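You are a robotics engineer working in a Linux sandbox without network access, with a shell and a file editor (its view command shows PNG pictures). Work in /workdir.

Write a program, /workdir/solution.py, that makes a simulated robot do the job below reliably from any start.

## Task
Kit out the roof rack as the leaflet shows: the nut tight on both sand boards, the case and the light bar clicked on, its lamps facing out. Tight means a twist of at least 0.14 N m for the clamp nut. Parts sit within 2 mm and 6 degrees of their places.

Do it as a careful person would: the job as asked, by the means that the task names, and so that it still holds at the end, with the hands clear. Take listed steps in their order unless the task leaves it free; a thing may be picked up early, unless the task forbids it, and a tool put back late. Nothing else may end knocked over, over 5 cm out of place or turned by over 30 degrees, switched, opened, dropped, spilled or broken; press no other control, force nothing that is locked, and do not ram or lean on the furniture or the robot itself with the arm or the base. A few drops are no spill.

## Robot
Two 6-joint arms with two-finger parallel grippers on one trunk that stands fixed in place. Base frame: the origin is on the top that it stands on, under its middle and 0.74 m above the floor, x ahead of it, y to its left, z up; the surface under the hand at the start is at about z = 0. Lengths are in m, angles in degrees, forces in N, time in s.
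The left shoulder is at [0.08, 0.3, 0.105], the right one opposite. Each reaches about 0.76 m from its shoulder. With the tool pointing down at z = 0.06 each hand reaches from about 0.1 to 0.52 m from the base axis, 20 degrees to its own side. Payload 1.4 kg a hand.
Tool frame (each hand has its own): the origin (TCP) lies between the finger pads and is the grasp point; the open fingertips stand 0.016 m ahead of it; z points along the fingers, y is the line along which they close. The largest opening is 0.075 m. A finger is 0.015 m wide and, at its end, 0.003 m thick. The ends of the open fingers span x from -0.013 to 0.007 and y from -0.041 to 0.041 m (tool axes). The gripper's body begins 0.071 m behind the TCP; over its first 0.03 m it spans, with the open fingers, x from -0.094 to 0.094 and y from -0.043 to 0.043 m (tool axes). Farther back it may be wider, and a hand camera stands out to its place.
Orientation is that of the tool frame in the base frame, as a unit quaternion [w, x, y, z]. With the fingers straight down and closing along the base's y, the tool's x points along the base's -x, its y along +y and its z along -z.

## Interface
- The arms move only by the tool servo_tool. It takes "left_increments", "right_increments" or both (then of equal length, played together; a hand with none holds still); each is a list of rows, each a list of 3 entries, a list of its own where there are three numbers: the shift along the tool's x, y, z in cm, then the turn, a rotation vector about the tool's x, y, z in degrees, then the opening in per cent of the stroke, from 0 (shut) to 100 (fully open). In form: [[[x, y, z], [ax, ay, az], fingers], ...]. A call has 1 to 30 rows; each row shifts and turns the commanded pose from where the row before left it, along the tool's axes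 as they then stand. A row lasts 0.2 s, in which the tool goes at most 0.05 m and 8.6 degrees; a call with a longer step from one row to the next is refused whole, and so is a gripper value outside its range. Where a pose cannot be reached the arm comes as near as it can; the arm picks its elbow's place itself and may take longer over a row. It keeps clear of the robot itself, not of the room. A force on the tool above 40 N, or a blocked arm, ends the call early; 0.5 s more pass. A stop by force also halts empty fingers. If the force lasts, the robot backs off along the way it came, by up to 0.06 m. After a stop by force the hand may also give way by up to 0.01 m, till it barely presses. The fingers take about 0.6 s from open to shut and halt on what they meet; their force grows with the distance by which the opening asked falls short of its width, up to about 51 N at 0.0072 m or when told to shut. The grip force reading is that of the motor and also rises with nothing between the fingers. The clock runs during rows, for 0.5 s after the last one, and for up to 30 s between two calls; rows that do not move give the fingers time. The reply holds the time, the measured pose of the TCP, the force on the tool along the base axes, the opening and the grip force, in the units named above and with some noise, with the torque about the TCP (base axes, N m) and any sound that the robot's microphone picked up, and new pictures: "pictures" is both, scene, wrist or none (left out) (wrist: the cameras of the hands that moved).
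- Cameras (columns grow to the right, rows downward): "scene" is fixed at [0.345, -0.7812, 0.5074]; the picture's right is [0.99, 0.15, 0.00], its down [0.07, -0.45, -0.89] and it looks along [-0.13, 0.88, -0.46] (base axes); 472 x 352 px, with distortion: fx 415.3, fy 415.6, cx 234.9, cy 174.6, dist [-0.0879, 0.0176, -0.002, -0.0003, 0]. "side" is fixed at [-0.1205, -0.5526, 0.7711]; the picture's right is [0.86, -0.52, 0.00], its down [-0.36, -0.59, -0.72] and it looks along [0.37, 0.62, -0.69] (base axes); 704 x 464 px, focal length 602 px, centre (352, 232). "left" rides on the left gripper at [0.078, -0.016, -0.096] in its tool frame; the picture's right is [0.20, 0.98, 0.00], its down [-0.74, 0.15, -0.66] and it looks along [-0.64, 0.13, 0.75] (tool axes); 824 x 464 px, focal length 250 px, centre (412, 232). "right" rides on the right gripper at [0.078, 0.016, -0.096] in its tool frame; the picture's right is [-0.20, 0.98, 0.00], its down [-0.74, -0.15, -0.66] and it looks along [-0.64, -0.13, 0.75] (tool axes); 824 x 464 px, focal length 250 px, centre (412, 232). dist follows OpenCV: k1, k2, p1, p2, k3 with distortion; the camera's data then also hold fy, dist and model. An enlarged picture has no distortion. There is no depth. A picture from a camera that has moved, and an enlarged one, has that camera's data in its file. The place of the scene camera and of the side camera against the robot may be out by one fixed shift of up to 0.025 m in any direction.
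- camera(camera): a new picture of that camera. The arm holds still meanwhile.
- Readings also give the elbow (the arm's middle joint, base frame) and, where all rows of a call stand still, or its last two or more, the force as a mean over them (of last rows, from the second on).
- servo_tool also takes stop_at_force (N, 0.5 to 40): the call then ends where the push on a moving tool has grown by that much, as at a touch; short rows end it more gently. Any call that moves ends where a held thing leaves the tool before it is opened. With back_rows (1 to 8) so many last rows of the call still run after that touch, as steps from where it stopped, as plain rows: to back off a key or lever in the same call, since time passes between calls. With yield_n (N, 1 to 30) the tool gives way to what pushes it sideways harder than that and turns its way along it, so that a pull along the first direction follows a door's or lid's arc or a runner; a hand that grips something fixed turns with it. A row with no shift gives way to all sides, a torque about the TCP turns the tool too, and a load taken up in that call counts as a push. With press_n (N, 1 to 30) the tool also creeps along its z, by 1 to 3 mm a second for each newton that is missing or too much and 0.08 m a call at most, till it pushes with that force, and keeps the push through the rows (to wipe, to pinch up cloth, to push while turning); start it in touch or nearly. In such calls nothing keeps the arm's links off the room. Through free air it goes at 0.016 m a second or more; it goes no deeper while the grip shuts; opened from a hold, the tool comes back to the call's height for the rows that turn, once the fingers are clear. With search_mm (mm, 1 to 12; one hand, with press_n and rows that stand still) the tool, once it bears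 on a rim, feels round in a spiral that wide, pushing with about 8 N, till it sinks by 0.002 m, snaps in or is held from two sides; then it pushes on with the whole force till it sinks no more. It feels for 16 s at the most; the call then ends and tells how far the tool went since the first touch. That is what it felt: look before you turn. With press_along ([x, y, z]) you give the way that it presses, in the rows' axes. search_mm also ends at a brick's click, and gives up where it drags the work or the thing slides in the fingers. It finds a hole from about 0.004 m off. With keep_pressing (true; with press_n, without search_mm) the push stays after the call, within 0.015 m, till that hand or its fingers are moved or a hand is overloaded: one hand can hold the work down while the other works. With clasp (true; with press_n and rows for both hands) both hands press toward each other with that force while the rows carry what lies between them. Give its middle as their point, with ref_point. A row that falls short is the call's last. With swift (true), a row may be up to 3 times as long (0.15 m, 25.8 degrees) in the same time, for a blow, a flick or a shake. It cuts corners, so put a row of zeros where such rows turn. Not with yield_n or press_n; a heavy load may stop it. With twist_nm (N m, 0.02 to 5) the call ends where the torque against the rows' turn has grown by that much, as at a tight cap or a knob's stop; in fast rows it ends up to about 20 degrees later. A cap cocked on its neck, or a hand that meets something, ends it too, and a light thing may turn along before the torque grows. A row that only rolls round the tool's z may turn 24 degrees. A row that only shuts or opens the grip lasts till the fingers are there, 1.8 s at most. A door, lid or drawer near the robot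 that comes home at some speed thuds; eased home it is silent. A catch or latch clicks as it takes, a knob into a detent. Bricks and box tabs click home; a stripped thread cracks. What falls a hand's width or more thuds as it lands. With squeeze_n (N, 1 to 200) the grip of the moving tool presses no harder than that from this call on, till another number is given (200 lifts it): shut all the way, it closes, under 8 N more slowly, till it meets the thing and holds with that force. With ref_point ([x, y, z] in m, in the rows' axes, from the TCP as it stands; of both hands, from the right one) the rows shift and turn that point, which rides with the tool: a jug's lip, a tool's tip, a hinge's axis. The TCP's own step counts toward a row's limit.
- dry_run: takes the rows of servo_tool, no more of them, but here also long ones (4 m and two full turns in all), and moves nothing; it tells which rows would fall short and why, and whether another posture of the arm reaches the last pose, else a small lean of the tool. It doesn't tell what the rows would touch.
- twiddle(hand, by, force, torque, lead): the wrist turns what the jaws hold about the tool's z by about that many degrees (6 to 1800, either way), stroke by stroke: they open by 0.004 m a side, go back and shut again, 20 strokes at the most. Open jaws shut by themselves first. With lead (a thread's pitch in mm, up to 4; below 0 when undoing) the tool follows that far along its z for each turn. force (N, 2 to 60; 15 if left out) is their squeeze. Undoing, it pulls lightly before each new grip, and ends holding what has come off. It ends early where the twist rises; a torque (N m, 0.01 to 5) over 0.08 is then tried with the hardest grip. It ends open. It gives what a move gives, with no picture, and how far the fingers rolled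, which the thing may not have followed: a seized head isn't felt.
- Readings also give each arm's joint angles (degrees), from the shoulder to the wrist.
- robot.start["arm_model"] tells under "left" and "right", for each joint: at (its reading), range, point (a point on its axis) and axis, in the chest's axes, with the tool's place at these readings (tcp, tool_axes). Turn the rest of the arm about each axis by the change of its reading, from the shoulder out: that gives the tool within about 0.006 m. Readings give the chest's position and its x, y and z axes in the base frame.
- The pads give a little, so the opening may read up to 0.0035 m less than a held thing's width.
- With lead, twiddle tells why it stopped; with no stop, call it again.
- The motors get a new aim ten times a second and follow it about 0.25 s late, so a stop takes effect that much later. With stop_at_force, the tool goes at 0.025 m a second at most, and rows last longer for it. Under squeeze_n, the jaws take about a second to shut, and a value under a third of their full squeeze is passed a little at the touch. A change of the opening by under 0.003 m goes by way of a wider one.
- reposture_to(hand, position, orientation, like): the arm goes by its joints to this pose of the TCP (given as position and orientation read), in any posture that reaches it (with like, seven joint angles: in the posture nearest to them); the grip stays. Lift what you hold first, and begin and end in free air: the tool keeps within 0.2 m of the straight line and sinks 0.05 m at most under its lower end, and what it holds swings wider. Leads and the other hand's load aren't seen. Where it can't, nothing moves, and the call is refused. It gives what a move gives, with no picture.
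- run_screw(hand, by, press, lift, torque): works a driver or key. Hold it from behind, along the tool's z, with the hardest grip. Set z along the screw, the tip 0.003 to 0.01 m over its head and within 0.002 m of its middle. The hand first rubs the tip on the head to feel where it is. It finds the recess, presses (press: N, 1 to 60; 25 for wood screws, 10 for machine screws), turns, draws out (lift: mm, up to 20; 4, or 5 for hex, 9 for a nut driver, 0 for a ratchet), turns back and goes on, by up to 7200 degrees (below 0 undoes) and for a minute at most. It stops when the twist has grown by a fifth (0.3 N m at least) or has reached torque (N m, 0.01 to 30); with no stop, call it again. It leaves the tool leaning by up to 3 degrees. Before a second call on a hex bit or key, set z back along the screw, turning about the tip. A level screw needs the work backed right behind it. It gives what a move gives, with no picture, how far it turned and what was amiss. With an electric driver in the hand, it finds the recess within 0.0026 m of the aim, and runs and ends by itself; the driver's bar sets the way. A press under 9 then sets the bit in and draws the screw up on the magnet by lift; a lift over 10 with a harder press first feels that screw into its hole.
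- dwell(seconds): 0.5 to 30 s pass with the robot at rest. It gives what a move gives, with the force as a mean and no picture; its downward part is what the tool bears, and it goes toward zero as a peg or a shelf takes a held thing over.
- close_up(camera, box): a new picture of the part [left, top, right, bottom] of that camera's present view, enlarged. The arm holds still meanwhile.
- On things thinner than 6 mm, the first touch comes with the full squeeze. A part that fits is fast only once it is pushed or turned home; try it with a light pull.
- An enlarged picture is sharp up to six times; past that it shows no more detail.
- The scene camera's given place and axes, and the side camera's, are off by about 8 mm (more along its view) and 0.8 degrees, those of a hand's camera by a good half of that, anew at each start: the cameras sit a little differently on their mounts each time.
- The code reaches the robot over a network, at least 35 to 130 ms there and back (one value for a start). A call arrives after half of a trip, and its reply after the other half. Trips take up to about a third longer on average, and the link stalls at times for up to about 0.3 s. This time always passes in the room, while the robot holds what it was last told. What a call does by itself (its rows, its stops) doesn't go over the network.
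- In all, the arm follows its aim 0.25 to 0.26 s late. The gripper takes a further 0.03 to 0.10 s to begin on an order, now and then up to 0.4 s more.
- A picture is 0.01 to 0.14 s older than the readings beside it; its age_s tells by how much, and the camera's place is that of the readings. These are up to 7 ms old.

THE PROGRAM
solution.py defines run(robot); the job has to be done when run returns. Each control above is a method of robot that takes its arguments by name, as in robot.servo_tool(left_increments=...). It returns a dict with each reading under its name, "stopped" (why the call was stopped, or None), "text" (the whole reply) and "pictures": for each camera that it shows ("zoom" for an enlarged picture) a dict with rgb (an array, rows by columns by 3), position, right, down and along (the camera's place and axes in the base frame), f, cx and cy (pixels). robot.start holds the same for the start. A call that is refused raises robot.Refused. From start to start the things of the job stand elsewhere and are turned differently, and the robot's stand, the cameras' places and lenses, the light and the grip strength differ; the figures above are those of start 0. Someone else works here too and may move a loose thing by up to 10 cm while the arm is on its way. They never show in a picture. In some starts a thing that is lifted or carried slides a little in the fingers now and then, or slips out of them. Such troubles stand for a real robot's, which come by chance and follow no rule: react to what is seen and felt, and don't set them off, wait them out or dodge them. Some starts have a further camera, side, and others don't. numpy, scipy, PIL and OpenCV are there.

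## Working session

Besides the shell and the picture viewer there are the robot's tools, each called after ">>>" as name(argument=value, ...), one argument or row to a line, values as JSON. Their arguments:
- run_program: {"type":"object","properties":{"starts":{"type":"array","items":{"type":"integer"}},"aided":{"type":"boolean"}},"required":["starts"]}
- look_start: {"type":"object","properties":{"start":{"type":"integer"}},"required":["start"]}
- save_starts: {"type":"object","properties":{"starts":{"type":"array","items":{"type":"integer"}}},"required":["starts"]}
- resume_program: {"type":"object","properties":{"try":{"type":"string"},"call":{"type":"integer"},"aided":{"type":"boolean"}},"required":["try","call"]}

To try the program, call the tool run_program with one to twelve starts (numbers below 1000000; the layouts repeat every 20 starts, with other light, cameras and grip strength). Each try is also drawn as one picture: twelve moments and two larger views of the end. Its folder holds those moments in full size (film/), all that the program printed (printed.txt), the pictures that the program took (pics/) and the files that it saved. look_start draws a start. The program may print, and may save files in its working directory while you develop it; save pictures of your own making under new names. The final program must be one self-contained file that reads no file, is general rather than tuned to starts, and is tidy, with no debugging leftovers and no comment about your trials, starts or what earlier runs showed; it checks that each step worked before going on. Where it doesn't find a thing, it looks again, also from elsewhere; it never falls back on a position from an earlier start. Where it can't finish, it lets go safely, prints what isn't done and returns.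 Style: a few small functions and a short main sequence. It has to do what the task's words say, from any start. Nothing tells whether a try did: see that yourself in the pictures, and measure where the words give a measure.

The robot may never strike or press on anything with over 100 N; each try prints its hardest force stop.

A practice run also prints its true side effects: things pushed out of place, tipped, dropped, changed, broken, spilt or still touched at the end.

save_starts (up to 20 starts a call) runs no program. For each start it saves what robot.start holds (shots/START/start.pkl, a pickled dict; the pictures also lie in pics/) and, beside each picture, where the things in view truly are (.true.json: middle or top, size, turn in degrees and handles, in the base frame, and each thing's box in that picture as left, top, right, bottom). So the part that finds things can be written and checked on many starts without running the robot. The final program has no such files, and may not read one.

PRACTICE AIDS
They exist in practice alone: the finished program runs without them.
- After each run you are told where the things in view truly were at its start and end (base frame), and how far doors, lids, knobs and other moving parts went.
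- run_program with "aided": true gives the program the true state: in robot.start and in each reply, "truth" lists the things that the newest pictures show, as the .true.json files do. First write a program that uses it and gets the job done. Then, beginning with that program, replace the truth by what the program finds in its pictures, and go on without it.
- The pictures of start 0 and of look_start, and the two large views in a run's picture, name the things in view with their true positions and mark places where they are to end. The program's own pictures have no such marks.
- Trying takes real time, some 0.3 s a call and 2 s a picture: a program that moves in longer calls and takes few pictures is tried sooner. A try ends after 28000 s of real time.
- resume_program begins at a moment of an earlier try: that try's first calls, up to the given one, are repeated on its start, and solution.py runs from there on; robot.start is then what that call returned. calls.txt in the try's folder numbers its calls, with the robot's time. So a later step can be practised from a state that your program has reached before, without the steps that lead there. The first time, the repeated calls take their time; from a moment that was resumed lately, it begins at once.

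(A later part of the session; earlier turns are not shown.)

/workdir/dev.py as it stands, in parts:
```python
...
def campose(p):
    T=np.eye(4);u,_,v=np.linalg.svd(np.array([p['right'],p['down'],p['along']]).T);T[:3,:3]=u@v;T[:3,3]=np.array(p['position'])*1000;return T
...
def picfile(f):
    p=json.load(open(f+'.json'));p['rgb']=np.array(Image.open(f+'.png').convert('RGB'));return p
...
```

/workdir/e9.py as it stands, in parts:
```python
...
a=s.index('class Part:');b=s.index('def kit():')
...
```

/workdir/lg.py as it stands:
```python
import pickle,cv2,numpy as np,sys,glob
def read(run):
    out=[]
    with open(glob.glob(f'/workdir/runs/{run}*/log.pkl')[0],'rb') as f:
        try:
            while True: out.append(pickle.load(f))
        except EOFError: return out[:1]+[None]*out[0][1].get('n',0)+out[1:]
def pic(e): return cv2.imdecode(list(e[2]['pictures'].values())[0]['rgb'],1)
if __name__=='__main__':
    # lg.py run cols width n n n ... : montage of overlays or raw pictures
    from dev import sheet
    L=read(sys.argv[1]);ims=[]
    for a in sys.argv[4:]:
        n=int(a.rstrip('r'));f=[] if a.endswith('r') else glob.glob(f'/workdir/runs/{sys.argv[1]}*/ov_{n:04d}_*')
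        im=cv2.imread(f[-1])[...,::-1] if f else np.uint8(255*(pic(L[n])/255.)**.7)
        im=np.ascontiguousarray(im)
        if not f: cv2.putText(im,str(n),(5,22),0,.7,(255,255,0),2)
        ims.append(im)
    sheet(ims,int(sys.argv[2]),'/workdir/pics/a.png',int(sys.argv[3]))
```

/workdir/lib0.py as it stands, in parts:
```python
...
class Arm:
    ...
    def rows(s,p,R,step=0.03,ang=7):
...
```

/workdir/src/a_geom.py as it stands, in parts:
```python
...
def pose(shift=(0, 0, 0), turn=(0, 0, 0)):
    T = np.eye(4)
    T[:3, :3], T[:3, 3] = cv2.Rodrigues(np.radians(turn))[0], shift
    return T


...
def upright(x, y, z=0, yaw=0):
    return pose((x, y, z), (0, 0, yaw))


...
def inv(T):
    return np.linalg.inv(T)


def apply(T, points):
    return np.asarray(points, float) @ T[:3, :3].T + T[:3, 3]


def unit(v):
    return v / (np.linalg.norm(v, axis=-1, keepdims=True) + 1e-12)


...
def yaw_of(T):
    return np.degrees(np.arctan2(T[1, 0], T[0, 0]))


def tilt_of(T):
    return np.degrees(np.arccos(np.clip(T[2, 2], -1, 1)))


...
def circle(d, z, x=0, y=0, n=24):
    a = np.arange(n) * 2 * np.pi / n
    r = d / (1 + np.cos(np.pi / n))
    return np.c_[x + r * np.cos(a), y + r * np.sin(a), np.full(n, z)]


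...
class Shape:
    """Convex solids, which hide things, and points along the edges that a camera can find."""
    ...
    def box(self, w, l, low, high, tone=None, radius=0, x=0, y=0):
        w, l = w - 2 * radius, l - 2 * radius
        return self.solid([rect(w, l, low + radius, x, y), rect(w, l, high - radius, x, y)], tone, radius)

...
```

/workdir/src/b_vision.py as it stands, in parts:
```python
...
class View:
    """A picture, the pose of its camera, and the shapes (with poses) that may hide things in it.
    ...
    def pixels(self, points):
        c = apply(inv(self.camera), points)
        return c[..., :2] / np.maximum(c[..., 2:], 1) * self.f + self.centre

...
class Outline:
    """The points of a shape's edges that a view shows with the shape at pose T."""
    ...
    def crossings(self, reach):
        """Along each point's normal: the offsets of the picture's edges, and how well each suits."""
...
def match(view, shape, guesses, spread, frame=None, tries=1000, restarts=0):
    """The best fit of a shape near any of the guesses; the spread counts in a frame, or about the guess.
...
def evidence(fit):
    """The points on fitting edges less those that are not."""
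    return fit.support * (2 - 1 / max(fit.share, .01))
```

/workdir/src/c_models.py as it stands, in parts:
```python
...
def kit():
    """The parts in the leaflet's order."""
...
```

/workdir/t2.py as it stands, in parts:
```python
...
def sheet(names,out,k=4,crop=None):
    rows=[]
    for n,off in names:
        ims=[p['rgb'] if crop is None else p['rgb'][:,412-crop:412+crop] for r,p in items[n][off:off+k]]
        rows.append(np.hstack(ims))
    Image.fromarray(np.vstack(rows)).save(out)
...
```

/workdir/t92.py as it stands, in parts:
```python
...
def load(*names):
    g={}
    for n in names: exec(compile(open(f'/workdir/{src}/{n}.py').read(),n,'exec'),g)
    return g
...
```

```bash
cd /workdir && cat dev.py | head -80; cat bench.py | head -60; ls runs | wc -l; ls runs | tail -70 | tr '\n' ' '; df -h . | tail -1; nproc
```

```text
import pickle,glob,json,numpy as np,cv2
from PIL import Image
def load(*names):
    g={}
    for n in names: exec(compile(open(f'/workdir/src/{n}.py').read(),n,'exec'),g)
    return g
def campose(p):
    T=np.eye(4);u,_,v=np.linalg.svd(np.array([p['right'],p['down'],p['along']]).T);T[:3,:3]=u@v;T[:3,3]=np.array(p['position'])*1000;return T
def toolpose(o,h):
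    from scipy.spatial.transform import Rotation
    q=o[h+'_orientation'];T=np.eye(4);T[:3,:3]=Rotation.from_quat([*q[1:],q[0]]).as_matrix();T[:3,3]=np.array(o[h+'_position'])*1000;return T
def picfile(f):
    p=json.load(open(f+'.json'));p['rgb']=np.array(Image.open(f+'.png').convert('RGB'));return p
def draw(g,view,items,k=1,gamma=.7,rgb=None):
    im=(255*((view.rgb if rgb is None else rgb)/255.)**gamma).astype(np.uint8)
    if k!=1: im=cv2.resize(im,None,fx=k,fy=k,interpolation=cv2.INTER_CUBIC)
    im=np.ascontiguousarray(im)
    for shape,T in items:
        l=g['Outline'](view,shape,T)
        if not len(l.point): continue
        off,suit=l.crossings(view,2)
        ok=((np.abs(off)<1.2)&(suit>.15)).any(1)
        for p,o in zip(l.pixel,ok): cv2.circle(im,tuple(int(round(c)) for c in ((p+.5)*k-.5)*16),12,(0,255,0) if o else (255,0,255),-1,cv2.LINE_AA,4)
    return im
def sheet(ims,cols,out,W=None):
    if W: ims=[cv2.resize(i,(W,int(i.shape[0]*W/i.shape[1])),interpolation=cv2.INTER_AREA) for i in ims]
    h=max(i.shape[0] for i in ims);w=max(i.shape[1] for i in ims);rows=(len(ims)+cols-1)//cols
    M=np.zeros((rows*h,cols*w,3),np.uint8)
    for k,i in enumerate(ims): M[k//cols*h:k//cols*h+i.shape[0],k%cols*w:k%cols*w+i.shape[1]]=i
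    Image.fromarray(M).save(out)
def calibrate(g,make,par,free,obs,rounds=3,reach=3,prior=None,sig=3.,verbose=True):
    """obs: list of dict(views,T,prior,spread). Joint fit of shape parameters and poses."""
    Outline,pose,twist,inv=g['Outline'],g['pose'],g['twist'],g['inv']
    par=dict(par);p0=dict(par)
    for r in range(rounds):
        sh=make(par);D=[]
        for k in free:
            for e in (1e-4,-1e-4):
                s2=make({**par,k:par[k]+e})
                if s2.rows.shape==sh.rows.shape: break
            D.append((s2.rows-sh.rows)/e)
        D=np.array(D);n=len(free);H=np.eye(n)/sig**2;b=np.array([(p0[k]-par[k]) for k in free])/sig**2;tot=[]
        for k,(v,s) in (prior or {}).items(): i=free.index(k);H[i,i]+=1/s**2;b[i]+=(v-par[k])/s**2
        for o in obs:
            o['T'],o['q']=g['refine'](o['views'],sh,o['T'],o['prior'],o['spread'],(reach,2))
            if o['q']<.3: continue
            Js=[];ms=[];ws=[]
            for v in o['views']:
                l=Outline(v,sh,o['T'])
                if not len(l.point): continue
                off,suit=l.crossings(v,reach);j=(suit*np.exp(-.5*(off/(reach*.6))**2)).argmax(1);e=np.arange(len(j));m=off[e,j]
                Jp=(D[:,l.index,:3]*l.jacobian[None,:,:3]).sum(2)+D[:,l.index,15]*l.gain
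                Js.append(np.c_[Jp.T,l.jacobian]);ms.append(m);ws.append(l.weight*suit[e,j]/(1+(m/(reach*.4))**2)**2)
            J=np.vstack(Js);m=np.concatenate(ms);w=np.concatenate(ws);A=J.T*w@J;c=J.T@(w*m)
            F=np.diag(1/np.square(o['spread']));A[n:,n:]+=F;c[n:]-=F@twist(inv(o['prior'])@o['T'])
            S=A[:n,n:]@np.linalg.inv(A[n:,n:]);H+=A[:n,:n]-S@A[n:,:n];b+=c[:n]-S@c[n:];tot.append(np.sqrt(w@m**2/w.sum()))
        d=np.linalg.solve(H,b)
        for k,x in zip(free,d): par[k]+=x
    if verbose:
        sd=np.sqrt(np.diag(np.linalg.inv(H)))
        print('rms',np.round(np.mean(tot),3),len(tot),'of',len(obs),' '.join(f'{k}={par[k]:.2f}({s:.2f})' for k,s in zip(free,sd)))
    return par
def calibrate2(g,make,par,free,obs,reaches=(8,6,4,3,2,2),prior=None,sig=3.):
    """like calibrate, but obs['views'] holds (view, extra) and make(par, extra) builds the shape"""
    Outline,pose,twist,inv=g['Outline'],g['pose'],g['twist'],g['inv']
    par=dict(par);p0=dict(par);n=len(free)
    for reach in reaches:
        cache={}
        def get(x):
            if x not in cache:
                sh=make(par,x);D=[]
                for k in free:
                    for e in (1e-4,-1e-4):
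                        s2=make({**par,k:par[k]+e},x)
                        if s2.rows.shape==sh.rows.shape: break
                    D.append((s2.rows-sh.rows)/e)
                cache[x]=sh,np.array(D).reshape(n,*sh.rows.shape)
            return cache[x]
        H=np.eye(n)/sig**2;b=np.array([(p0[k]-par[k]) for k in free])/sig**2;tot=[];back=[]
        for k,(v,s) in (prior or {}).items(): i=free.index(k);H[i,i]+=1/s**2;b[i]+=(v-par[k])/s**2
from devs import *
import lg
def unpack(r):
    r=dict(r);r['pictures']={k:{**p,'rgb':cv2.imdecode(p['rgb'],1)} for k,p in r.get('pictures',{}).items()};return r
class Bench:
    def __init__(s,run,snap):
        d=glob.glob(f'/workdir/runs/{run}*')[0];s.L=lg.read(run) if os.path.exists(d+'/log.pkl') else None
        class R: start=unpack(s.L[0][2]) if s.L else pickle.load(open(f"/workdir/shots/{int(d.split('start')[1])%20}/start.pkl",'rb'))
        s.scene=Scene([Arm(R,'right'),Arm(R,'left')]);s.restore(f'{d}/snap_{snap}.pkl')
    def restore(s,f):
        st=pickle.load(open(f,'rb'));vars(s.scene).update(st['scene']);s.scene.board_rest=[(BOARD_REST,T) for T in st.get('board_rest',[])]
        for o,d in zip(s.scene.arms+s.scene.parts,st['arms']+st['parts']): vars(o).update(d)
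    def shot(s,n):
        e=s.L[n];arm=[a for a in s.scene.arms if a.side==e[1]['camera']][0]
        k=n
        while k>0 and not (s.L[k] and (s.L[k][0]=='dwell' or s.L[k][0]=='servo_tool' and arm.side+'_increments' in s.L[k][1])): k-=1
        arm.take(s.L[k][2]);return Shot(arm,arm.joints,round(arm.width),list(unpack(e[2])['pictures'].values())[0])
def calib(make,par,free,obs,reaches=(6,6,4,3,2,2),prior=None,sig=3.):
    """obs: dict(views=[...],T,prior,spread,frame)"""
    par=dict(par);p0=dict(par);n=len(free)
    for reach in reaches:
        sh=make(par);D=[]
        for k in free:
            for e in (1e-4,-1e-4):
                s2=make({**par,k:par[k]+e})
                if s2.rows.shape==sh.rows.shape: break
            D.append((s2.rows-sh.rows)/e)
        D=np.array(D);H=np.eye(n)/sig**2;b=np.array([(p0[k]-par[k]) for k in free])/sig**2;tot=[];back=[];shares=[]
        for k,(v,s) in (prior or {}).items(): i=free.index(k);H[i,i]+=1/s**2;b[i]+=(v-par[k])/s**2
        for o in obs:
            Js=[];ms=[];ws=[];fr=o.get('frame',o['prior'])
            for v in o['views']:
                l=Outline(v,sh,o['T'])
                if not len(l.point): continue
                R=int(round(reach*max(1,v.f/500)));off,suit=l.crossings(R);j=(suit*np.exp(-.5*(off/(R*.6))**2)).argmax(1);e=np.arange(len(j));m=off[e,j]
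                Jp=((D[:,l.index,:3]*(l.out@o['T'][:3,:3])[None]).sum(2)+D[:,l.index,15])*l.gain
                Js.append(np.c_[Jp.T,l.slopes(fr)]);ms.append(m);ws.append(l.weight*suit[e,j]/(1+(m/(R*.5))**2)**2);shares.append(l.weight@((np.abs(m)<1.2)&(suit[e,j]>.15))/l.weight.sum())
            J=np.vstack(Js);m=np.concatenate(ms);w=np.concatenate(ws);A=J.T*w@J;c=J.T@(w*m)
            F=np.diag(1/np.square(o['spread']));A[n:,n:]+=F;c[n:]-=F@twist(inv(fr)@o['T']@inv(o['prior'])@fr)
            I=np.linalg.inv(A[n:,n:]);S=A[:n,n:]@I;H+=A[:n,:n]-S@A[n:,:n];b+=c[:n]-S@c[n:];tot.append(np.sqrt(w@m**2/w.sum()));back.append((o,I,c[n:],A[n:,:n],fr))
        d=np.linalg.solve(H,b)
        for k,x in zip(free,d): par[k]+=x
        for o,I,c,B,fr in back: e=I@(c-B@d);o['T']=fr@pose(e[:3],e[3:])@inv(fr)@o['T']
    sd=np.sqrt(np.diag(np.linalg.inv(H)))
    print('rms',np.round(np.mean(tot),3),'share',np.round(np.mean(shares),3),' '.join(f'{k}={par[k]:.2f}({s:.2f})' for k,s in zip(free,sd)))
    return par
def hits(shape,obs):
    seen=np.zeros(len(shape.rows));good=seen.copy()
    for o in obs:
        for v in o['views']:
            l=Outline(v,shape,o['T'])
            if len(l.point):
                off,suit=l.crossings(2);seen[l.index]+=1;good[l.index]+=((np.abs(off)<1.2)&(suit>.15)).any(1)
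    return seen,good
174
035_start63 035_start64 035_start65 035_start67 035_start70 035_start73 035_start74 035_start76 035_start78 035_start79 035_start80 035_start88 036_start100 036_start101 036_start102 036_start103 036_start104 036_start105 036_start106 036_start107 036_start108 036_start109 036_start110 036_start111 037_start62 037_start63 037_start64 037_start65 037_start67 037_start70 037_start72 037_start73 037_start74 037_start76 037_start77 037_start79 038_start112 038_start113 038_start127 039_start62 039_start63 039_start64 039_start65 039_start67 039_start70 039_start72 039_start73 039_start74 039_start76 040_start62 040_start63 040_start64 040_start65 040_start70 040_start72 040_start73 040_start74 040_start76 041_start114 041_start115 041_start116 041_start117 041_start118 041_start119 041_start120 041_start121 041_start122 041_start123 041_start124 041_start125 /dev/vda        252G  9.7G   72G  12% /
2
```

```bash
cd /workdir && cat devs.py; cat > t100.py <<'E'
from devs import *
import glob
part=kit()[-1];sh=part.shape
lever=sh.rows[:,2]>42
print(len(sh.rows),lever.sum())
d='runs/041_start115/pics/'
def V(n,len_=False):
    p=picfile(glob.glob(d+f'{n}_*.png')[0][:-4]);return View(p,campose(p),[],len_)
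ims=[]
def show(v,T,k=4):
    l=Outline(v,sh,T);off_,suit=l.crossings(2);ok=((np.abs(off_)<1.2)&(suit>.15)).any(1)
    c=v.pixels(apply(T,(0,0,25))).astype(int);x0,y0=max(c[0]-90,0),max(c[1]-120,0)
    im=cv2.resize(np.uint8(v.rgb[y0:y0+260,x0:x0+180]),None,fx=k/2,fy=k/2,interpolation=cv2.INTER_CUBIC)
    for p,o in zip(l.pixel,ok): cv2.circle(im,tuple(int(round(c)) for c in ((p-(x0,y0)+.5)*k/2-.5)),1,(0,255,0) if o else (255,0,255),-1)
    ims.append(im)
T=upright(248,-370,0,-143)
for n in (709,711,714,717):
    v=V(n)
    f=match(v,sh,[T],(10,10,4,2,2,3),restarts=60)
    print(n,np.round(f.pose[:3,3],1),round(yaw_of(f.pose),1),round(tilt_of(f.pose),1),np.round(f[1:],2))
    show(v,f.pose)
    for dy in (-30,-20,-10,10,20,30):
        for sp in (6,2):
            g=match(V(n,sp<4),sh,[f.pose@upright(0,0,0,dy)],(sp,sp,min(sp,4),1.5,1.5,1.5*sp),restarts=60)
            print('   ',dy,sp,round(yaw_of(g.pose),1),np.round(g[1:],2),round(evidence(g),1))
    for y0 in range(0,15,3):
        g=match(v,sh,[upright(*f.pose[:3,3]+(1,-1,0),y0+y) for y in range(0,360,15)],(4,4,4,1.5,1.5,6),restarts=60)
        print('   doubts',round(yaw_of(g.pose),1),np.round(g[1:],2))
sheet(ims,4,'pics/a.png')
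E
python t100.py
```

```text
from dev import *
import os,time
g=load('a_geom','b_vision','c_models','d_arm','e_scene','f_plan','g_job');globals().update(g)
np.set_printoptions(precision=1,suppress=True,linewidth=200)
def truth(layout):
    seen=[]
    for f in sorted(glob.glob(f'/workdir/shots/{layout%20}/pics/*.true.json')):
        d=json.load(open(f))
        for t in (d if isinstance(d,list) else d.get('things',d.get('truth'))):
            if not any(s['name']==t['name'] and np.allclose(s['centre'],t['centre'],atol=.003) for s in seen): seen.append(t)
    return seen
def survey_shots(s):
    d=f'/workdir/runs/009_start{s}/pics/';out=[];arms=[]
    class R: start=pickle.load(open(f'/workdir/shots/{s%20}/start.pkl','rb'))
    for h in('right','left'):
        p=R.start['pictures'][h]=picfile(d+'000_'+h);W=campose(p)@inv(nominal(h))
        R.start[h+'_position']=W[:3,3]/1000;R.start[h+'_orientation']=np.roll(Rotation.from_matrix(W[:3,:3]).as_quat(),1)
        A=Arm(R,h);arms.append(A)
        for f in sorted(glob.glob(d+f'*_{h}.png')):
            p=picfile(f[:-4]);A.joints=A.solve(campose(p)@inv(nominal(h)),-10);sh=A.shot(p);sh.name=os.path.basename(f)[:-4];out.append(sh)
    return arms,out
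def wire(im,v,shape,T,col=(0,255,0)):
    for rings in shape.rings:
        px=v.pixels(apply(T,rings)).round().astype(int)
        for r in px: cv2.polylines(im,[r],True,col,1)
        for r in px.transpose(1,0,2): cv2.polylines(im,[np.ascontiguousarray(r)],False,col,1)
def draw(view,items,k=1,gamma=.7):
    im=(255*(view.rgb/255.)**gamma).astype(np.uint8)
    if k!=1: im=cv2.resize(im,None,fx=k,fy=k,interpolation=cv2.INTER_CUBIC)
    im=np.ascontiguousarray(im)
    for shape,T in items:
        l=Outline(view,shape,T)
        if not len(l.point): continue
        off,suit=l.crossings(2);ok=((np.abs(off)<1.2)&(suit>.15)).any(1)
        for p,o in zip(l.pixel,ok): cv2.circle(im,tuple(int(round(c)) for c in ((p+.5)*k-.5)*16),18,(0,255,0) if o else (255,0,255),-1,cv2.LINE_AA,4)
    return im
def scatter(x,y,bad,title,W=560,H=400):
    im=np.full((H,W,3),255,np.uint8);x0,x1,y0,y1=x.min(),x.max(),y.min(),y.max()
    f=lambda a,b:(int(40+(a-x0)/(x1-x0)*(W-50)),int(H-25-(b-y0)/(y1-y0)*(H-45)))
    for v in np.linspace(x0,x1,7): cv2.line(im,f(v,y0),f(v,y1),(220,)*3);cv2.putText(im,f'{v:.0f}',(f(v,y0)[0]-15,H-8),0,.4,(0,0,0))
    for v in np.linspace(y0,y1,7): cv2.line(im,f(x0,v),f(x1,v),(220,)*3);cv2.putText(im,f'{v:.0f}',(2,f(x0,v)[1]+4),0,.4,(0,0,0))
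    for a,b,c in zip(x,y,bad): cv2.circle(im,f(a,b),3,(230,0,0) if c else (0,170,0),-1)
    cv2.putText(im,title,(50,14),0,.5,(0,0,0));return im
608 32
709 [ 241.  -366.2   -1.1] -142.8 1.0 [ 0.9 52.2  1. ]
    -30 6 -172.6 [ 0.8 44.   1. ] 32.3
    -30 2 -172.8 [ 0.9 51.7  1. ] 47.6
    -20 6 -161.9 [ 0.8 45.2  1. ] 36.3
    -20 2 -162.8 [ 0.9 49.1  1. ] 44.1
    -10 6 -148.1 [ 0.9 51.4  1. ] 47.5
    -10 2 -152.4 [ 1.  54.9  1. ] 54.6
    10 6 -137.1 [ 0.9 49.3  1. ] 44.4
    10 2 -133.2 [ 1.  54.1  1. ] 54.0
    20 6 -124.4 [ 0.8 48.1  1. ] 39.5
    20 2 -122.9 [ 0.9 49.1  1. ] 44.3
    30 6 -113.3 [ 0.8 42.2  1. ] 31.7
    30 2 -112.8 [ 0.9 47.   1. ] 41.1
   doubts -147.9 [ 0.9 51.3  1. ]
   doubts -145.1 [ 0.9 51.3  1. ]
   doubts -142.9 [ 0.9 52.2  1. ]
   doubts -140.9 [ 0.9 52.1  1. ]
   doubts -151.4 [ 0.9 50.1  1. ]
711 [ 240.5 -365.4    1.4] -142.5 1.4 [ 0.9 52.6  1. ]
    -30 6 -173.5 [ 0.8 43.4  1. ] 33.0
    -30 2 -172.5 [ 0.8 44.9  1. ] 35.9
    -20 6 -160.8 [ 0.8 45.4  1. ] 36.7
    -20 2 -162.2 [ 0.9 48.1  1. ] 42.1
    -10 6 -142.7 [ 0.9 52.6  1. ] 50.1
    -10 2 -152.2 [ 0.9 47.9  1. ] 40.6
    10 6 -142.1 [ 0.9 52.5  1. ] 49.8
    10 2 -132.7 [ 0.9 50.   1. ] 45.9
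    20 6 -122.5 [ 0.8 45.4  1. ] 34.0
    20 2 -122.4 [ 0.9 48.9  1. ] 41.1
    30 6 -112.4 [ 0.8 41.8  1. ] 30.7
    30 2 -112.6 [ 0.9 46.   1. ] 39.3
   doubts -142.9 [ 0.9 52.6  1. ]
   doubts -142.6 [ 0.9 52.6  1. ]
   doubts -142.4 [ 0.9 52.6  1. ]
   doubts -142.2 [ 0.9 52.5  1. ]
   doubts -142.0 [ 0.9 52.5  1. ]
714 [ 246.1 -372.6   -0.1] -142.7 1.3 [ 0.9 46.7  1. ]
    -30 6 -172.1 [ 0.9 44.5  1. ] 38.5
    -30 2 -172.6 [ 0.9 48.6  1. ] 45.7
    -20 6 -161.8 [ 0.9 41.9  1. ] 36.9
    -20 2 -162.6 [ 0.9 45.3  1. ] 42.5
    -10 6 -151.6 [ 0.9 45.   1. ] 42.0
    -10 2 -152.6 [ 1. 46.  1.] 43.9
    10 6 -141.4 [ 0.9 46.7  1. ] 42.9
    10 2 -132.7 [ 0.9 45.7  1. ] 40.9
    20 6 -115.8 [ 0.8 44.6  1. ] 36.7
    20 2 -122.8 [ 0.9 45.   1. ] 38.5
    30 6 -113.6 [ 0.8 45.8  1. ] 37.2
    30 2 -112.8 [ 0.9 48.6  1. ] 41.8
   doubts -149.2 [ 0.9 45.2  1. ]
   doubts -145.3 [ 0.9 45.6  1. ]
   doubts -142.7 [ 0.9 47.3  1. ]
   doubts -141.9 [ 0.9 46.7  1. ]
   doubts -141.3 [ 0.9 46.7  1. ]
717 [ 245.8 -373.3    0.5] -142.8 1.1 [ 0.9 47.9  1. ]
    -30 6 -173.9 [ 0.9 44.9  1. ] 39.1
    -30 2 -172.8 [ 0.9 47.   1. ] 43.5
    -20 6 -161.9 [ 0.9 42.8  1. ] 38.7
    -20 2 -162.7 [ 0.9 45.2  1. ] 42.3
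    -10 6 -150.7 [ 0.9 44.9  1. ] 41.6
    -10 2 -152.7 [ 0.9 44.4  1. ] 41.9
    10 6 -141.9 [ 0.9 46.8  1. ] 43.2
    10 2 -132.6 [ 1.  47.6  1. ] 45.6
    20 6 -115.5 [ 0.9 45.6  1. ] 38.7
    20 2 -122.8 [ 0.9 45.3  1. ] 39.0
    30 6 -114.0 [ 0.8 46.   1. ] 37.6
    30 2 -113.0 [ 0.9 51.5  1. ] 48.7
   doubts -149.3 [ 0.9 45.9  1. ]
   doubts -145.3 [ 0.9 45.8  1. ]
   doubts -143.2 [ 0.9 47.9  1. ]
   doubts -142.2 [ 0.9 48.6  1. ]
   doubts -141.8 [ 0.9 48.6  1. ]
```

```bash
cd /workdir && cat > t101.py <<'E'
import cv2,numpy as np
from dev import sheet
ims=[]
for n,(x,y) in {714:(1212-960,160),717:(1686-1440,165),722:(245,452-270),725:(727-480,443-270),734:(1688-1440,443-270),739:(727-480,715-540),749:(248,972-810)}.items():
    im=cv2.imread(f'runs/041_start115/pics/{n}_zoom.png')[...,::-1];k=im.shape[1]/480;x=int(x*k);y=int(y*k)
    c=cv2.resize(np.uint8(255*(im[y-60:y+60,x-55:x+55]/255.)**.7),None,fx=4,fy=4,interpolation=cv2.INTER_CUBIC);cv2.putText(c,str(n),(5,30),0,1,(255,255,0),2);ims.append(c)
sheet(ims,4,'pics/a.png')
E
python t101.py
```

```text
(no output)
```

View /workdir/pics/a.png

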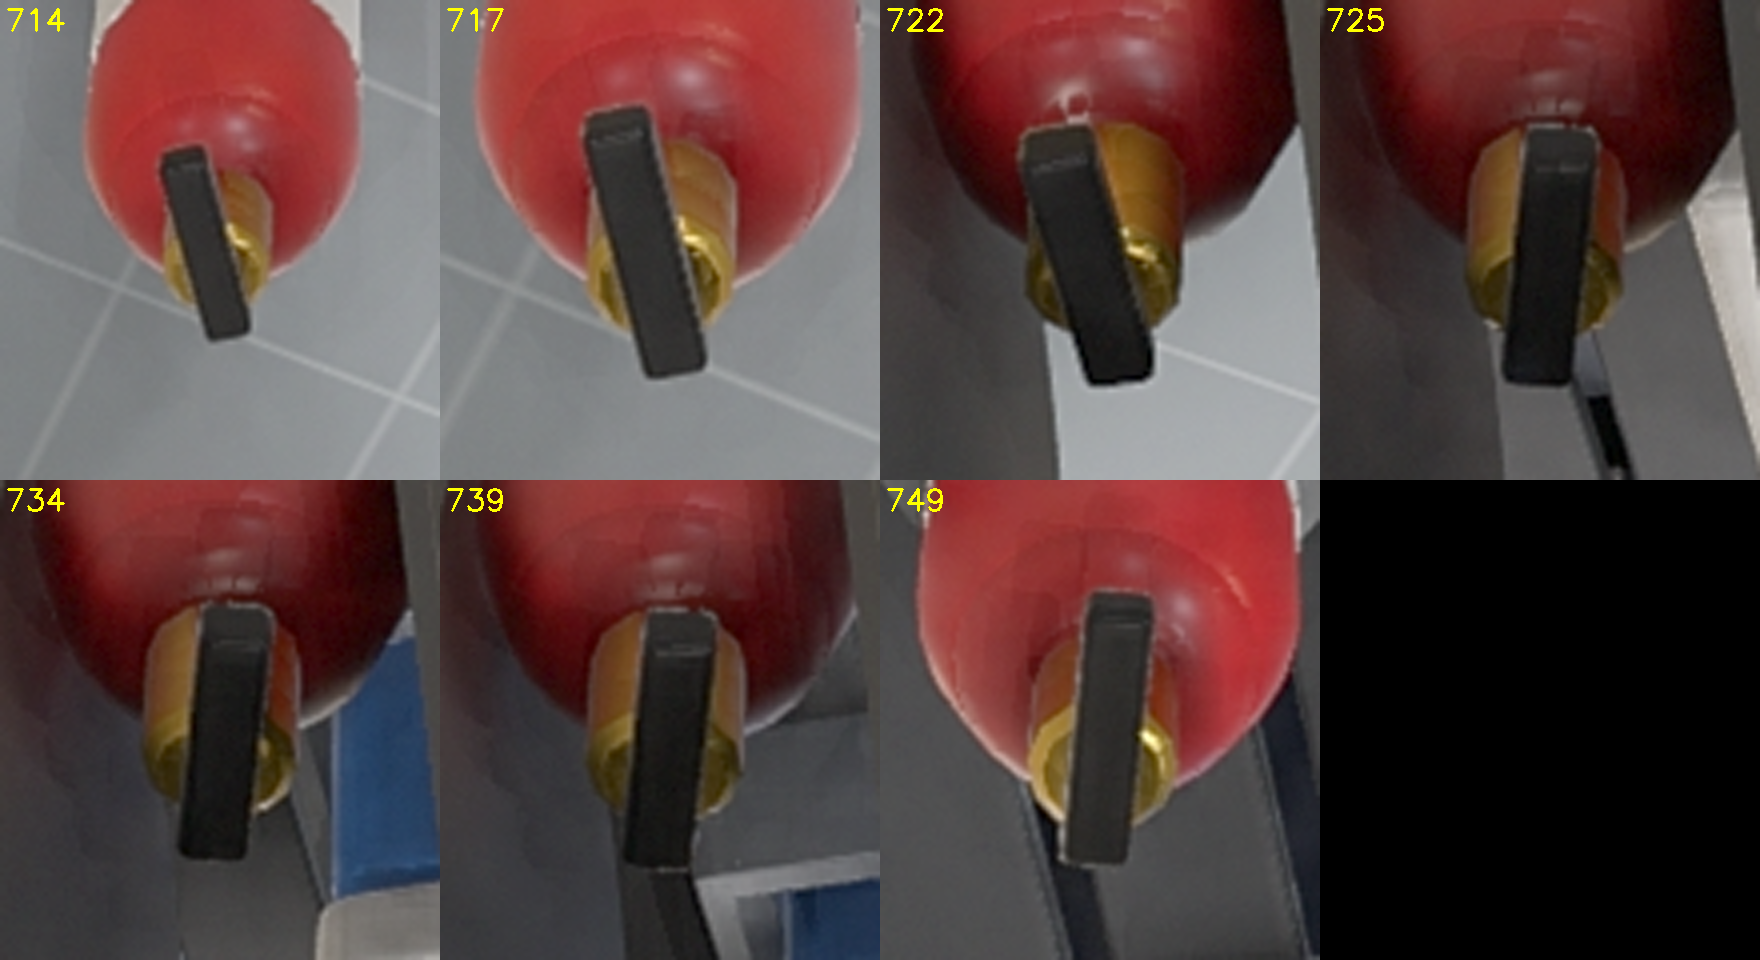

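```bash
cd /workdir && cat > t102.py <<'E'
from devs import *
import glob,sys
part=kit()[-1];sh=part.shape
out=[]
runs=sorted(glob.glob('runs/041_*')+glob.glob('runs/036_*')+glob.glob('runs/038_*'))[int(sys.argv[1])::2]
for r in runs:
    fs=sorted(glob.glob(r+'/pics/*.png'),key=lambda f:int(f.split('/')[-1].split('_')[0]))
    k=max(i for i,f in enumerate(fs) if 'zoom' not in f)
    for f in fs[k+1:]:
        p=picfile(f[:-4])
        if p['f']<560: continue
        v=View(p,campose(p),[],True)
        ray=v.camera[:3,:3]@unit(np.r_[(v.size/2-v.centre)/v.f,1])
        gs=[upright(*(v.camera[:3,3]+d*ray-(0,0,25))) for d in range(110,230,15)]
        fit=match(v,sh,gs,(5,5,6,3,3,1),tries=500,restarts=30)
        if fit.share>.6: out.append((f[:-4],fit.pose,fit.share))
    print(r,len(out),flush=True)
pickle.dump(out,open(f'ext{sys.argv[1]}.pkl','wb'))
E
(time python t102.py 0) > /tmp/a0 2>&1 & python t102.py 1 | tail -1; wait; tail -5 /tmp/a0
```

```text
runs/041_start124 103
runs/041_start125 110

real	0m33.601s
user	0m31.968s
sys	0m0.484s
```

```bash
cd /workdir && cat > t103.py <<'E'
from devs import *
import sys
D=sorted(pickle.load(open('ext0.pkl','rb'))+pickle.load(open('ext1.pkl','rb')),key=lambda d:d[0])
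LEVER=Shape(.5).box(9.7, 2.2, 43.2, 44.6, (-1.2,0,0), x=2)
def turned(view,at):
    fit=match(view,LEVER,[at@upright(0,0,0,yaw) for yaw in range(0,360,15)],(.7,.7,.3,.05,.05,10),at,200)
    return fit,yaw_of(inv(at)@fit.pose)
ims=[];last=None;t=time.time()
for f,T,s in D:
    p=picfile(f);v=View(p,campose(p),[],True)
    fit,y=turned(v,T);A=T@upright(0,0,0,y)
    r=f.split('/')[1]
    if r!=last: print('\n',r,end=' ');last=r
    print(f'{f.split("/")[-1][:3]}:{yaw_of(A):.0f}({fit.share:.2f})',end=' ')
    c=v.pixels(apply(T,(0,0,44)));k=130/(v.f/np.linalg.norm(apply(T,(0,0,44))-v.camera[:3,3])*18)
    M=np.array([[k,0,65-k*c[0]],[0,k,65-k*c[1]]]);im=cv2.warpAffine(np.uint8(255*(v.rgb/255)**.7),M,(130,130))
    for q in Outline(v,LEVER,fit.pose).pixel: im[tuple(np.clip((M@np.r_[q,1]).round().astype(int),0,129)[::-1])]=(0,255,0)
    cv2.putText(im,r[-3:]+' '+f.split('/')[-1][:3],(2,10),0,.35,(255,255,0));ims.append(im)
print((time.time()-t)/len(D))
sheet(ims,16,'pics/a.png')
E
python t103.py
```

```text
 036_start100 742:-59(1.00) 745:-58(0.93) 752:-60(0.91) 755:-60(0.91) 760:-60(0.85) 763:-89(0.98) 769:-90(0.90) 785:-87(0.91) 
 036_start101 681:-19(1.00) 686:-18(0.92) 691:-18(0.94) 694:-18(0.96) 699:-16(0.83) 702:-91(0.96) 711:-91(0.94) 730:-87(0.85) 
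 036_start102 638:-74(0.96) 641:-73(0.91) 647:-73(0.93) 650:-73(0.89) 658:-72(0.96) 662:-97(0.91) 670:-98(0.91) 675:-96(0.93) 685:-97(0.93) 
 036_start103 712:73(1.00) 715:73(1.00) 718:73(1.00) 723:74(0.89) 727:-91(0.96) 734:-90(0.89) 740:-90(0.88) 750:-90(1.00) 
 036_start104 676:78(0.95) 679:78(1.00) 683:78(0.98) 688:78(0.98) 692:-92(0.96) 703:-92(0.97) 711:-91(0.93) 721:-94(0.87) 
 036_start105 648:-102(1.00) 652:-102(0.93) 659:-102(0.89) 664:-105(0.90) 667:-95(0.98) 677:-94(0.92) 686:-92(0.90) 697:-91(0.88) 
 036_start106 691:-37(0.98) 695:-35(0.91) 698:-36(0.91) 703:-35(0.94) 708:-36(0.96) 711:-86(0.94) 720:-86(0.96) 726:-85(0.96) 737:-85(0.89) 
 036_start107 674:-159(1.00) 679:-159(1.00) 683:-159(1.00) 688:-159(1.00) 691:-85(1.00) 700:-85(1.00) 706:-85(1.00) 716:-85(0.97) 
 036_start108 692:-23(1.00) 695:-24(1.00) 698:-24(1.00) 703:-25(0.95) 707:-93(0.94) 715:-93(0.94) 721:-92(0.94) 732:-91(1.00) 
 036_start109 630:-129(1.00) 633:-130(0.96) 636:-128(0.96) 642:-127(0.86) 645:-92(0.98) 651:-90(0.96) 658:-90(0.93) 668:-91(0.92) 
 036_start110 655:176(1.00) 658:177(0.98) 661:176(0.98) 666:176(0.93) 669:-88(0.95) 678:-88(0.96) 693:-91(0.92) 
 036_start111 647:-117(1.00) 651:-118(0.94) 657:-116(1.00) 664:-114(0.91) 667:-87(0.68) 676:-83(0.80) 696:-86(0.79) 
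 038_start112 717:-176(1.00) 720:-175(0.94) 727:-175(0.98) 732:-176(0.96) 735:-90(0.94) 743:-91(0.96) 763:-91(0.94) 
 038_start113 636:131(1.00) 640:131(0.96) 643:131(1.00) 648:131(0.87) 652:-91(0.93) 659:-85(0.92) 675:-85(0.77) 
 038_start127 678:-159(1.00) 682:-158(0.92) 685:-158(0.92) 690:-158(0.90) 694:-86(1.00) 699:-87(0.92) 704:-88(0.94) 714:-85(0.90) 
 041_start114 664:8(1.00) 668:5(1.00) 672:5(1.00) 678:6(0.96) 681:-91(0.90) 689:-91(0.96) 705:-91(0.87) 
 041_start115 711:-142(1.00) 714:-142(1.00) 717:-142(1.00) 722:-142(1.00) 725:-108(1.00) 734:-107(1.00) 739:-108(0.89) 749:-108(0.95) 
 041_start116 677:29(0.96) 680:30(1.00) 684:29(1.00) 691:29(0.86) 694:-92(1.00) 705:-92(1.00) 710:-92(0.87) 720:-93(1.00) 
 041_start117 706:120(1.00) 710:119(0.92) 713:119(0.98) 719:120(0.98) 722:-90(0.98) 728:-89(0.96) 738:-90(0.96) 748:-91(0.88) 
 041_start118 666:117(1.00) 673:119(1.00) 682:119(0.92) 687:119(0.92) 692:122(0.97) 697:-87(0.96) 703:-85(0.98) 718:-83(0.90) 
 041_start119 669:-32(1.00) 672:-33(0.89) 677:-33(1.00) 682:-32(0.97) 685:-91(0.97) 694:-91(0.97) 710:-91(0.98) 
 041_start120 709:-59(1.00) 713:-59(0.96) 718:-60(0.98) 722:-60(0.91) 728:-59(0.86) 731:-88(0.91) 737:-89(0.91) 744:-88(0.97) 754:-88(0.91) 
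 041_start121 656:-19(1.00) 659:-19(0.98) 664:-19(1.00) 669:-19(0.94) 672:-91(0.98) 679:-92(0.96) 687:-92(0.83) 697:-90(0.90) 
 041_start122 610:-74(0.91) 613:-73(0.93) 618:-73(0.91) 622:-73(0.91) 627:-72(0.96) 630:-97(0.93) 638:-101(0.81) 643:-79(0.66) 653:-96(0.89) 
 041_start123 669:73(1.00) 672:73(1.00) 677:73(1.00) 683:74(0.89) 687:-91(1.00) 695:-91(0.98) 705:-91(0.91) 715:91(0.88) 
 041_start124 664:80(0.92) 667:79(1.00) 671:79(1.00) 676:79(0.98) 680:-91(0.97) 689:-89(0.95) 695:-92(0.95) 705:-92(1.00) 
 041_start125 623:-103(1.00) 627:-102(0.93) 632:-103(0.96) 637:-102(0.93) 641:-94(0.93) 647:-91(0.85) 662:-92(0.87) 0.12577555325109635
```

View /workdir/pics/a.png

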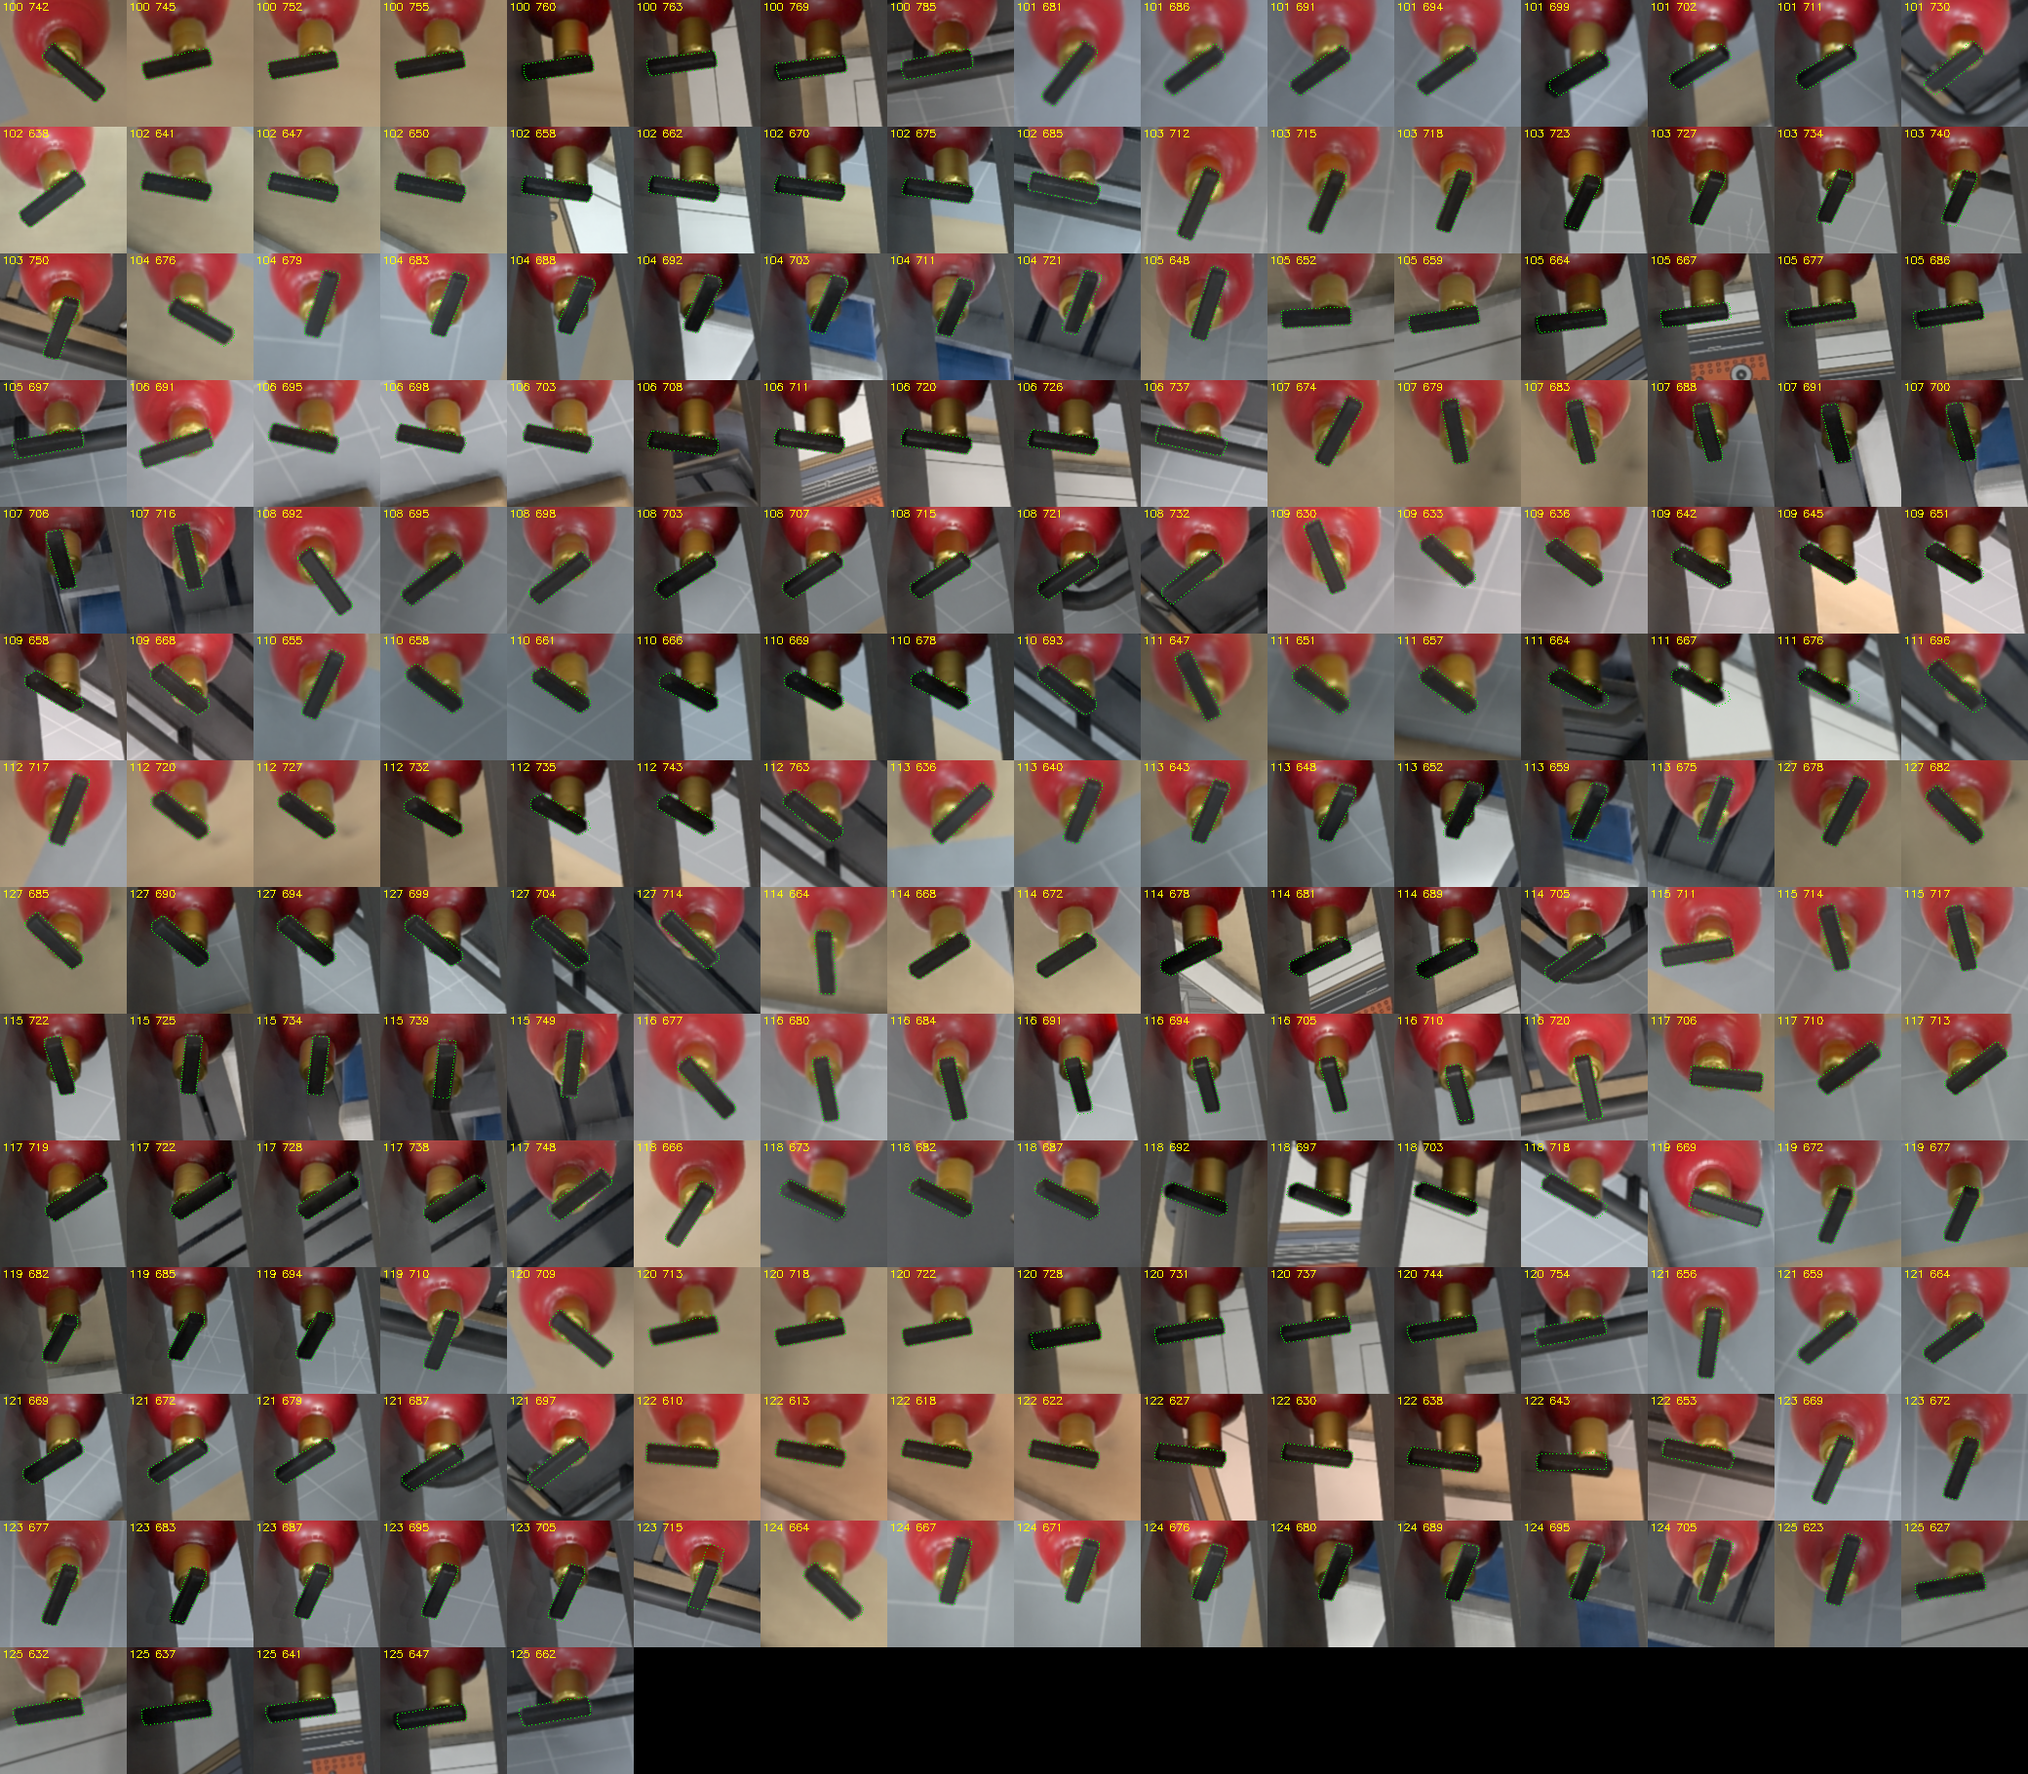

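```bash
cd /workdir && cat ed.py; cat t92.py; grep -n "def confirmed" src/*.py; grep -n "def measure\|def look_at_load\|def kit" src/*.py
```

```text
def sub(f,a,b,n=1):
    p=f'/workdir/src/{f}.py';s=open(p).read();assert s.count(a)>=1,(f,a);assert n!=1 or s.count(a)==1,(f,a,s.count(a));open(p,'w').write(s.replace(a,b))
def fn(f,head,new):
    """replaces the function or method that starts with head"""
    p=f'/workdir/src/{f}.py';L=open(p).read().split('\n');i=[k for k,l in enumerate(L) if l.lstrip().startswith(head)];assert len(i)==1,(head,i);i=i[0]
    ind=len(L[i])-len(L[i].lstrip());j=i+1
    while j<len(L) and (not L[j].strip() or len(L[j])-len(L[j].lstrip())>ind): j+=1
    while not L[j-1].strip(): j-=1
    L[i:j]=new.strip('\n').split('\n');open(p,'w').write('\n'.join(L))
# normal plans of all parts on all layouts for which a snapshot with a room map exists
import sys,dev
src=sys.argv[1]
def load(*names):
    g={}
    for n in names: exec(compile(open(f'/workdir/{src}/{n}.py').read(),n,'exec'),g)
    return g
dev.load=load
from bench import *
done=set()
for d in sorted(glob.glob('runs/0[23]*'),reverse=True):
    run=os.path.basename(d);l=int(run.split('start')[1])%20
    snaps=sorted(int(f.split('_')[-1][:-4]) for f in glob.glob(d+'/snap_*'))
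    if l in done or not snaps or run[:3]=='037': continue
    st=pickle.load(open(f'{d}/snap_{snaps[0]}.pkl','rb'))
    if 'room' not in st['scene'] or any(p['done'] or p['pose'] is None for p in st['parts']): continue
    done.add(l)
    class R: start=pickle.load(open(f"/workdir/shots/{l}/start.pkl",'rb'))
    B=Bench.__new__(Bench);B.scene=sc=Scene([Arm(R,'right'),Arm(R,'left')]);B.restore(f'{d}/snap_{snaps[0]}.pkl')
    for part in sc.parts:
        t=time.time();p=plan_move(sc,part,[sc.rack@q for q in part.places])
        print(l,part.name[:11].replace(' ','_'),*(p.arm and (p.arm.side,round(tilt_of(part.pose@p.grasp@DOWN)),np.round(twist(p.grasp@DOWN)).astype(int).tolist(),'rack' if sc.ground(p.goal[:3,3]) else 'ASIDE') or ['NONE']),'|','%.1f %.1fs'%(p.score,time.time()-t),flush=True)
        part.pose=sc.rack@part.place;part.done=True
src/c_models.py:190:    def confirmed(self, view, at, room):
src/c_models.py:210:    def confirmed(self, view, at, room):
src/c_models.py:236:    def confirmed(self, view, at, room):
src/c_models.py:264:    def confirmed(self, view, at, room):
src/c_models.py:273:def kit():
src/g_job.py:55:def measure(scene, arm, part, spread, guesses=None, tilt=1.5):
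src/g_job.py:117:def look_at_load(scene, arm, spread=SLIDING):
```

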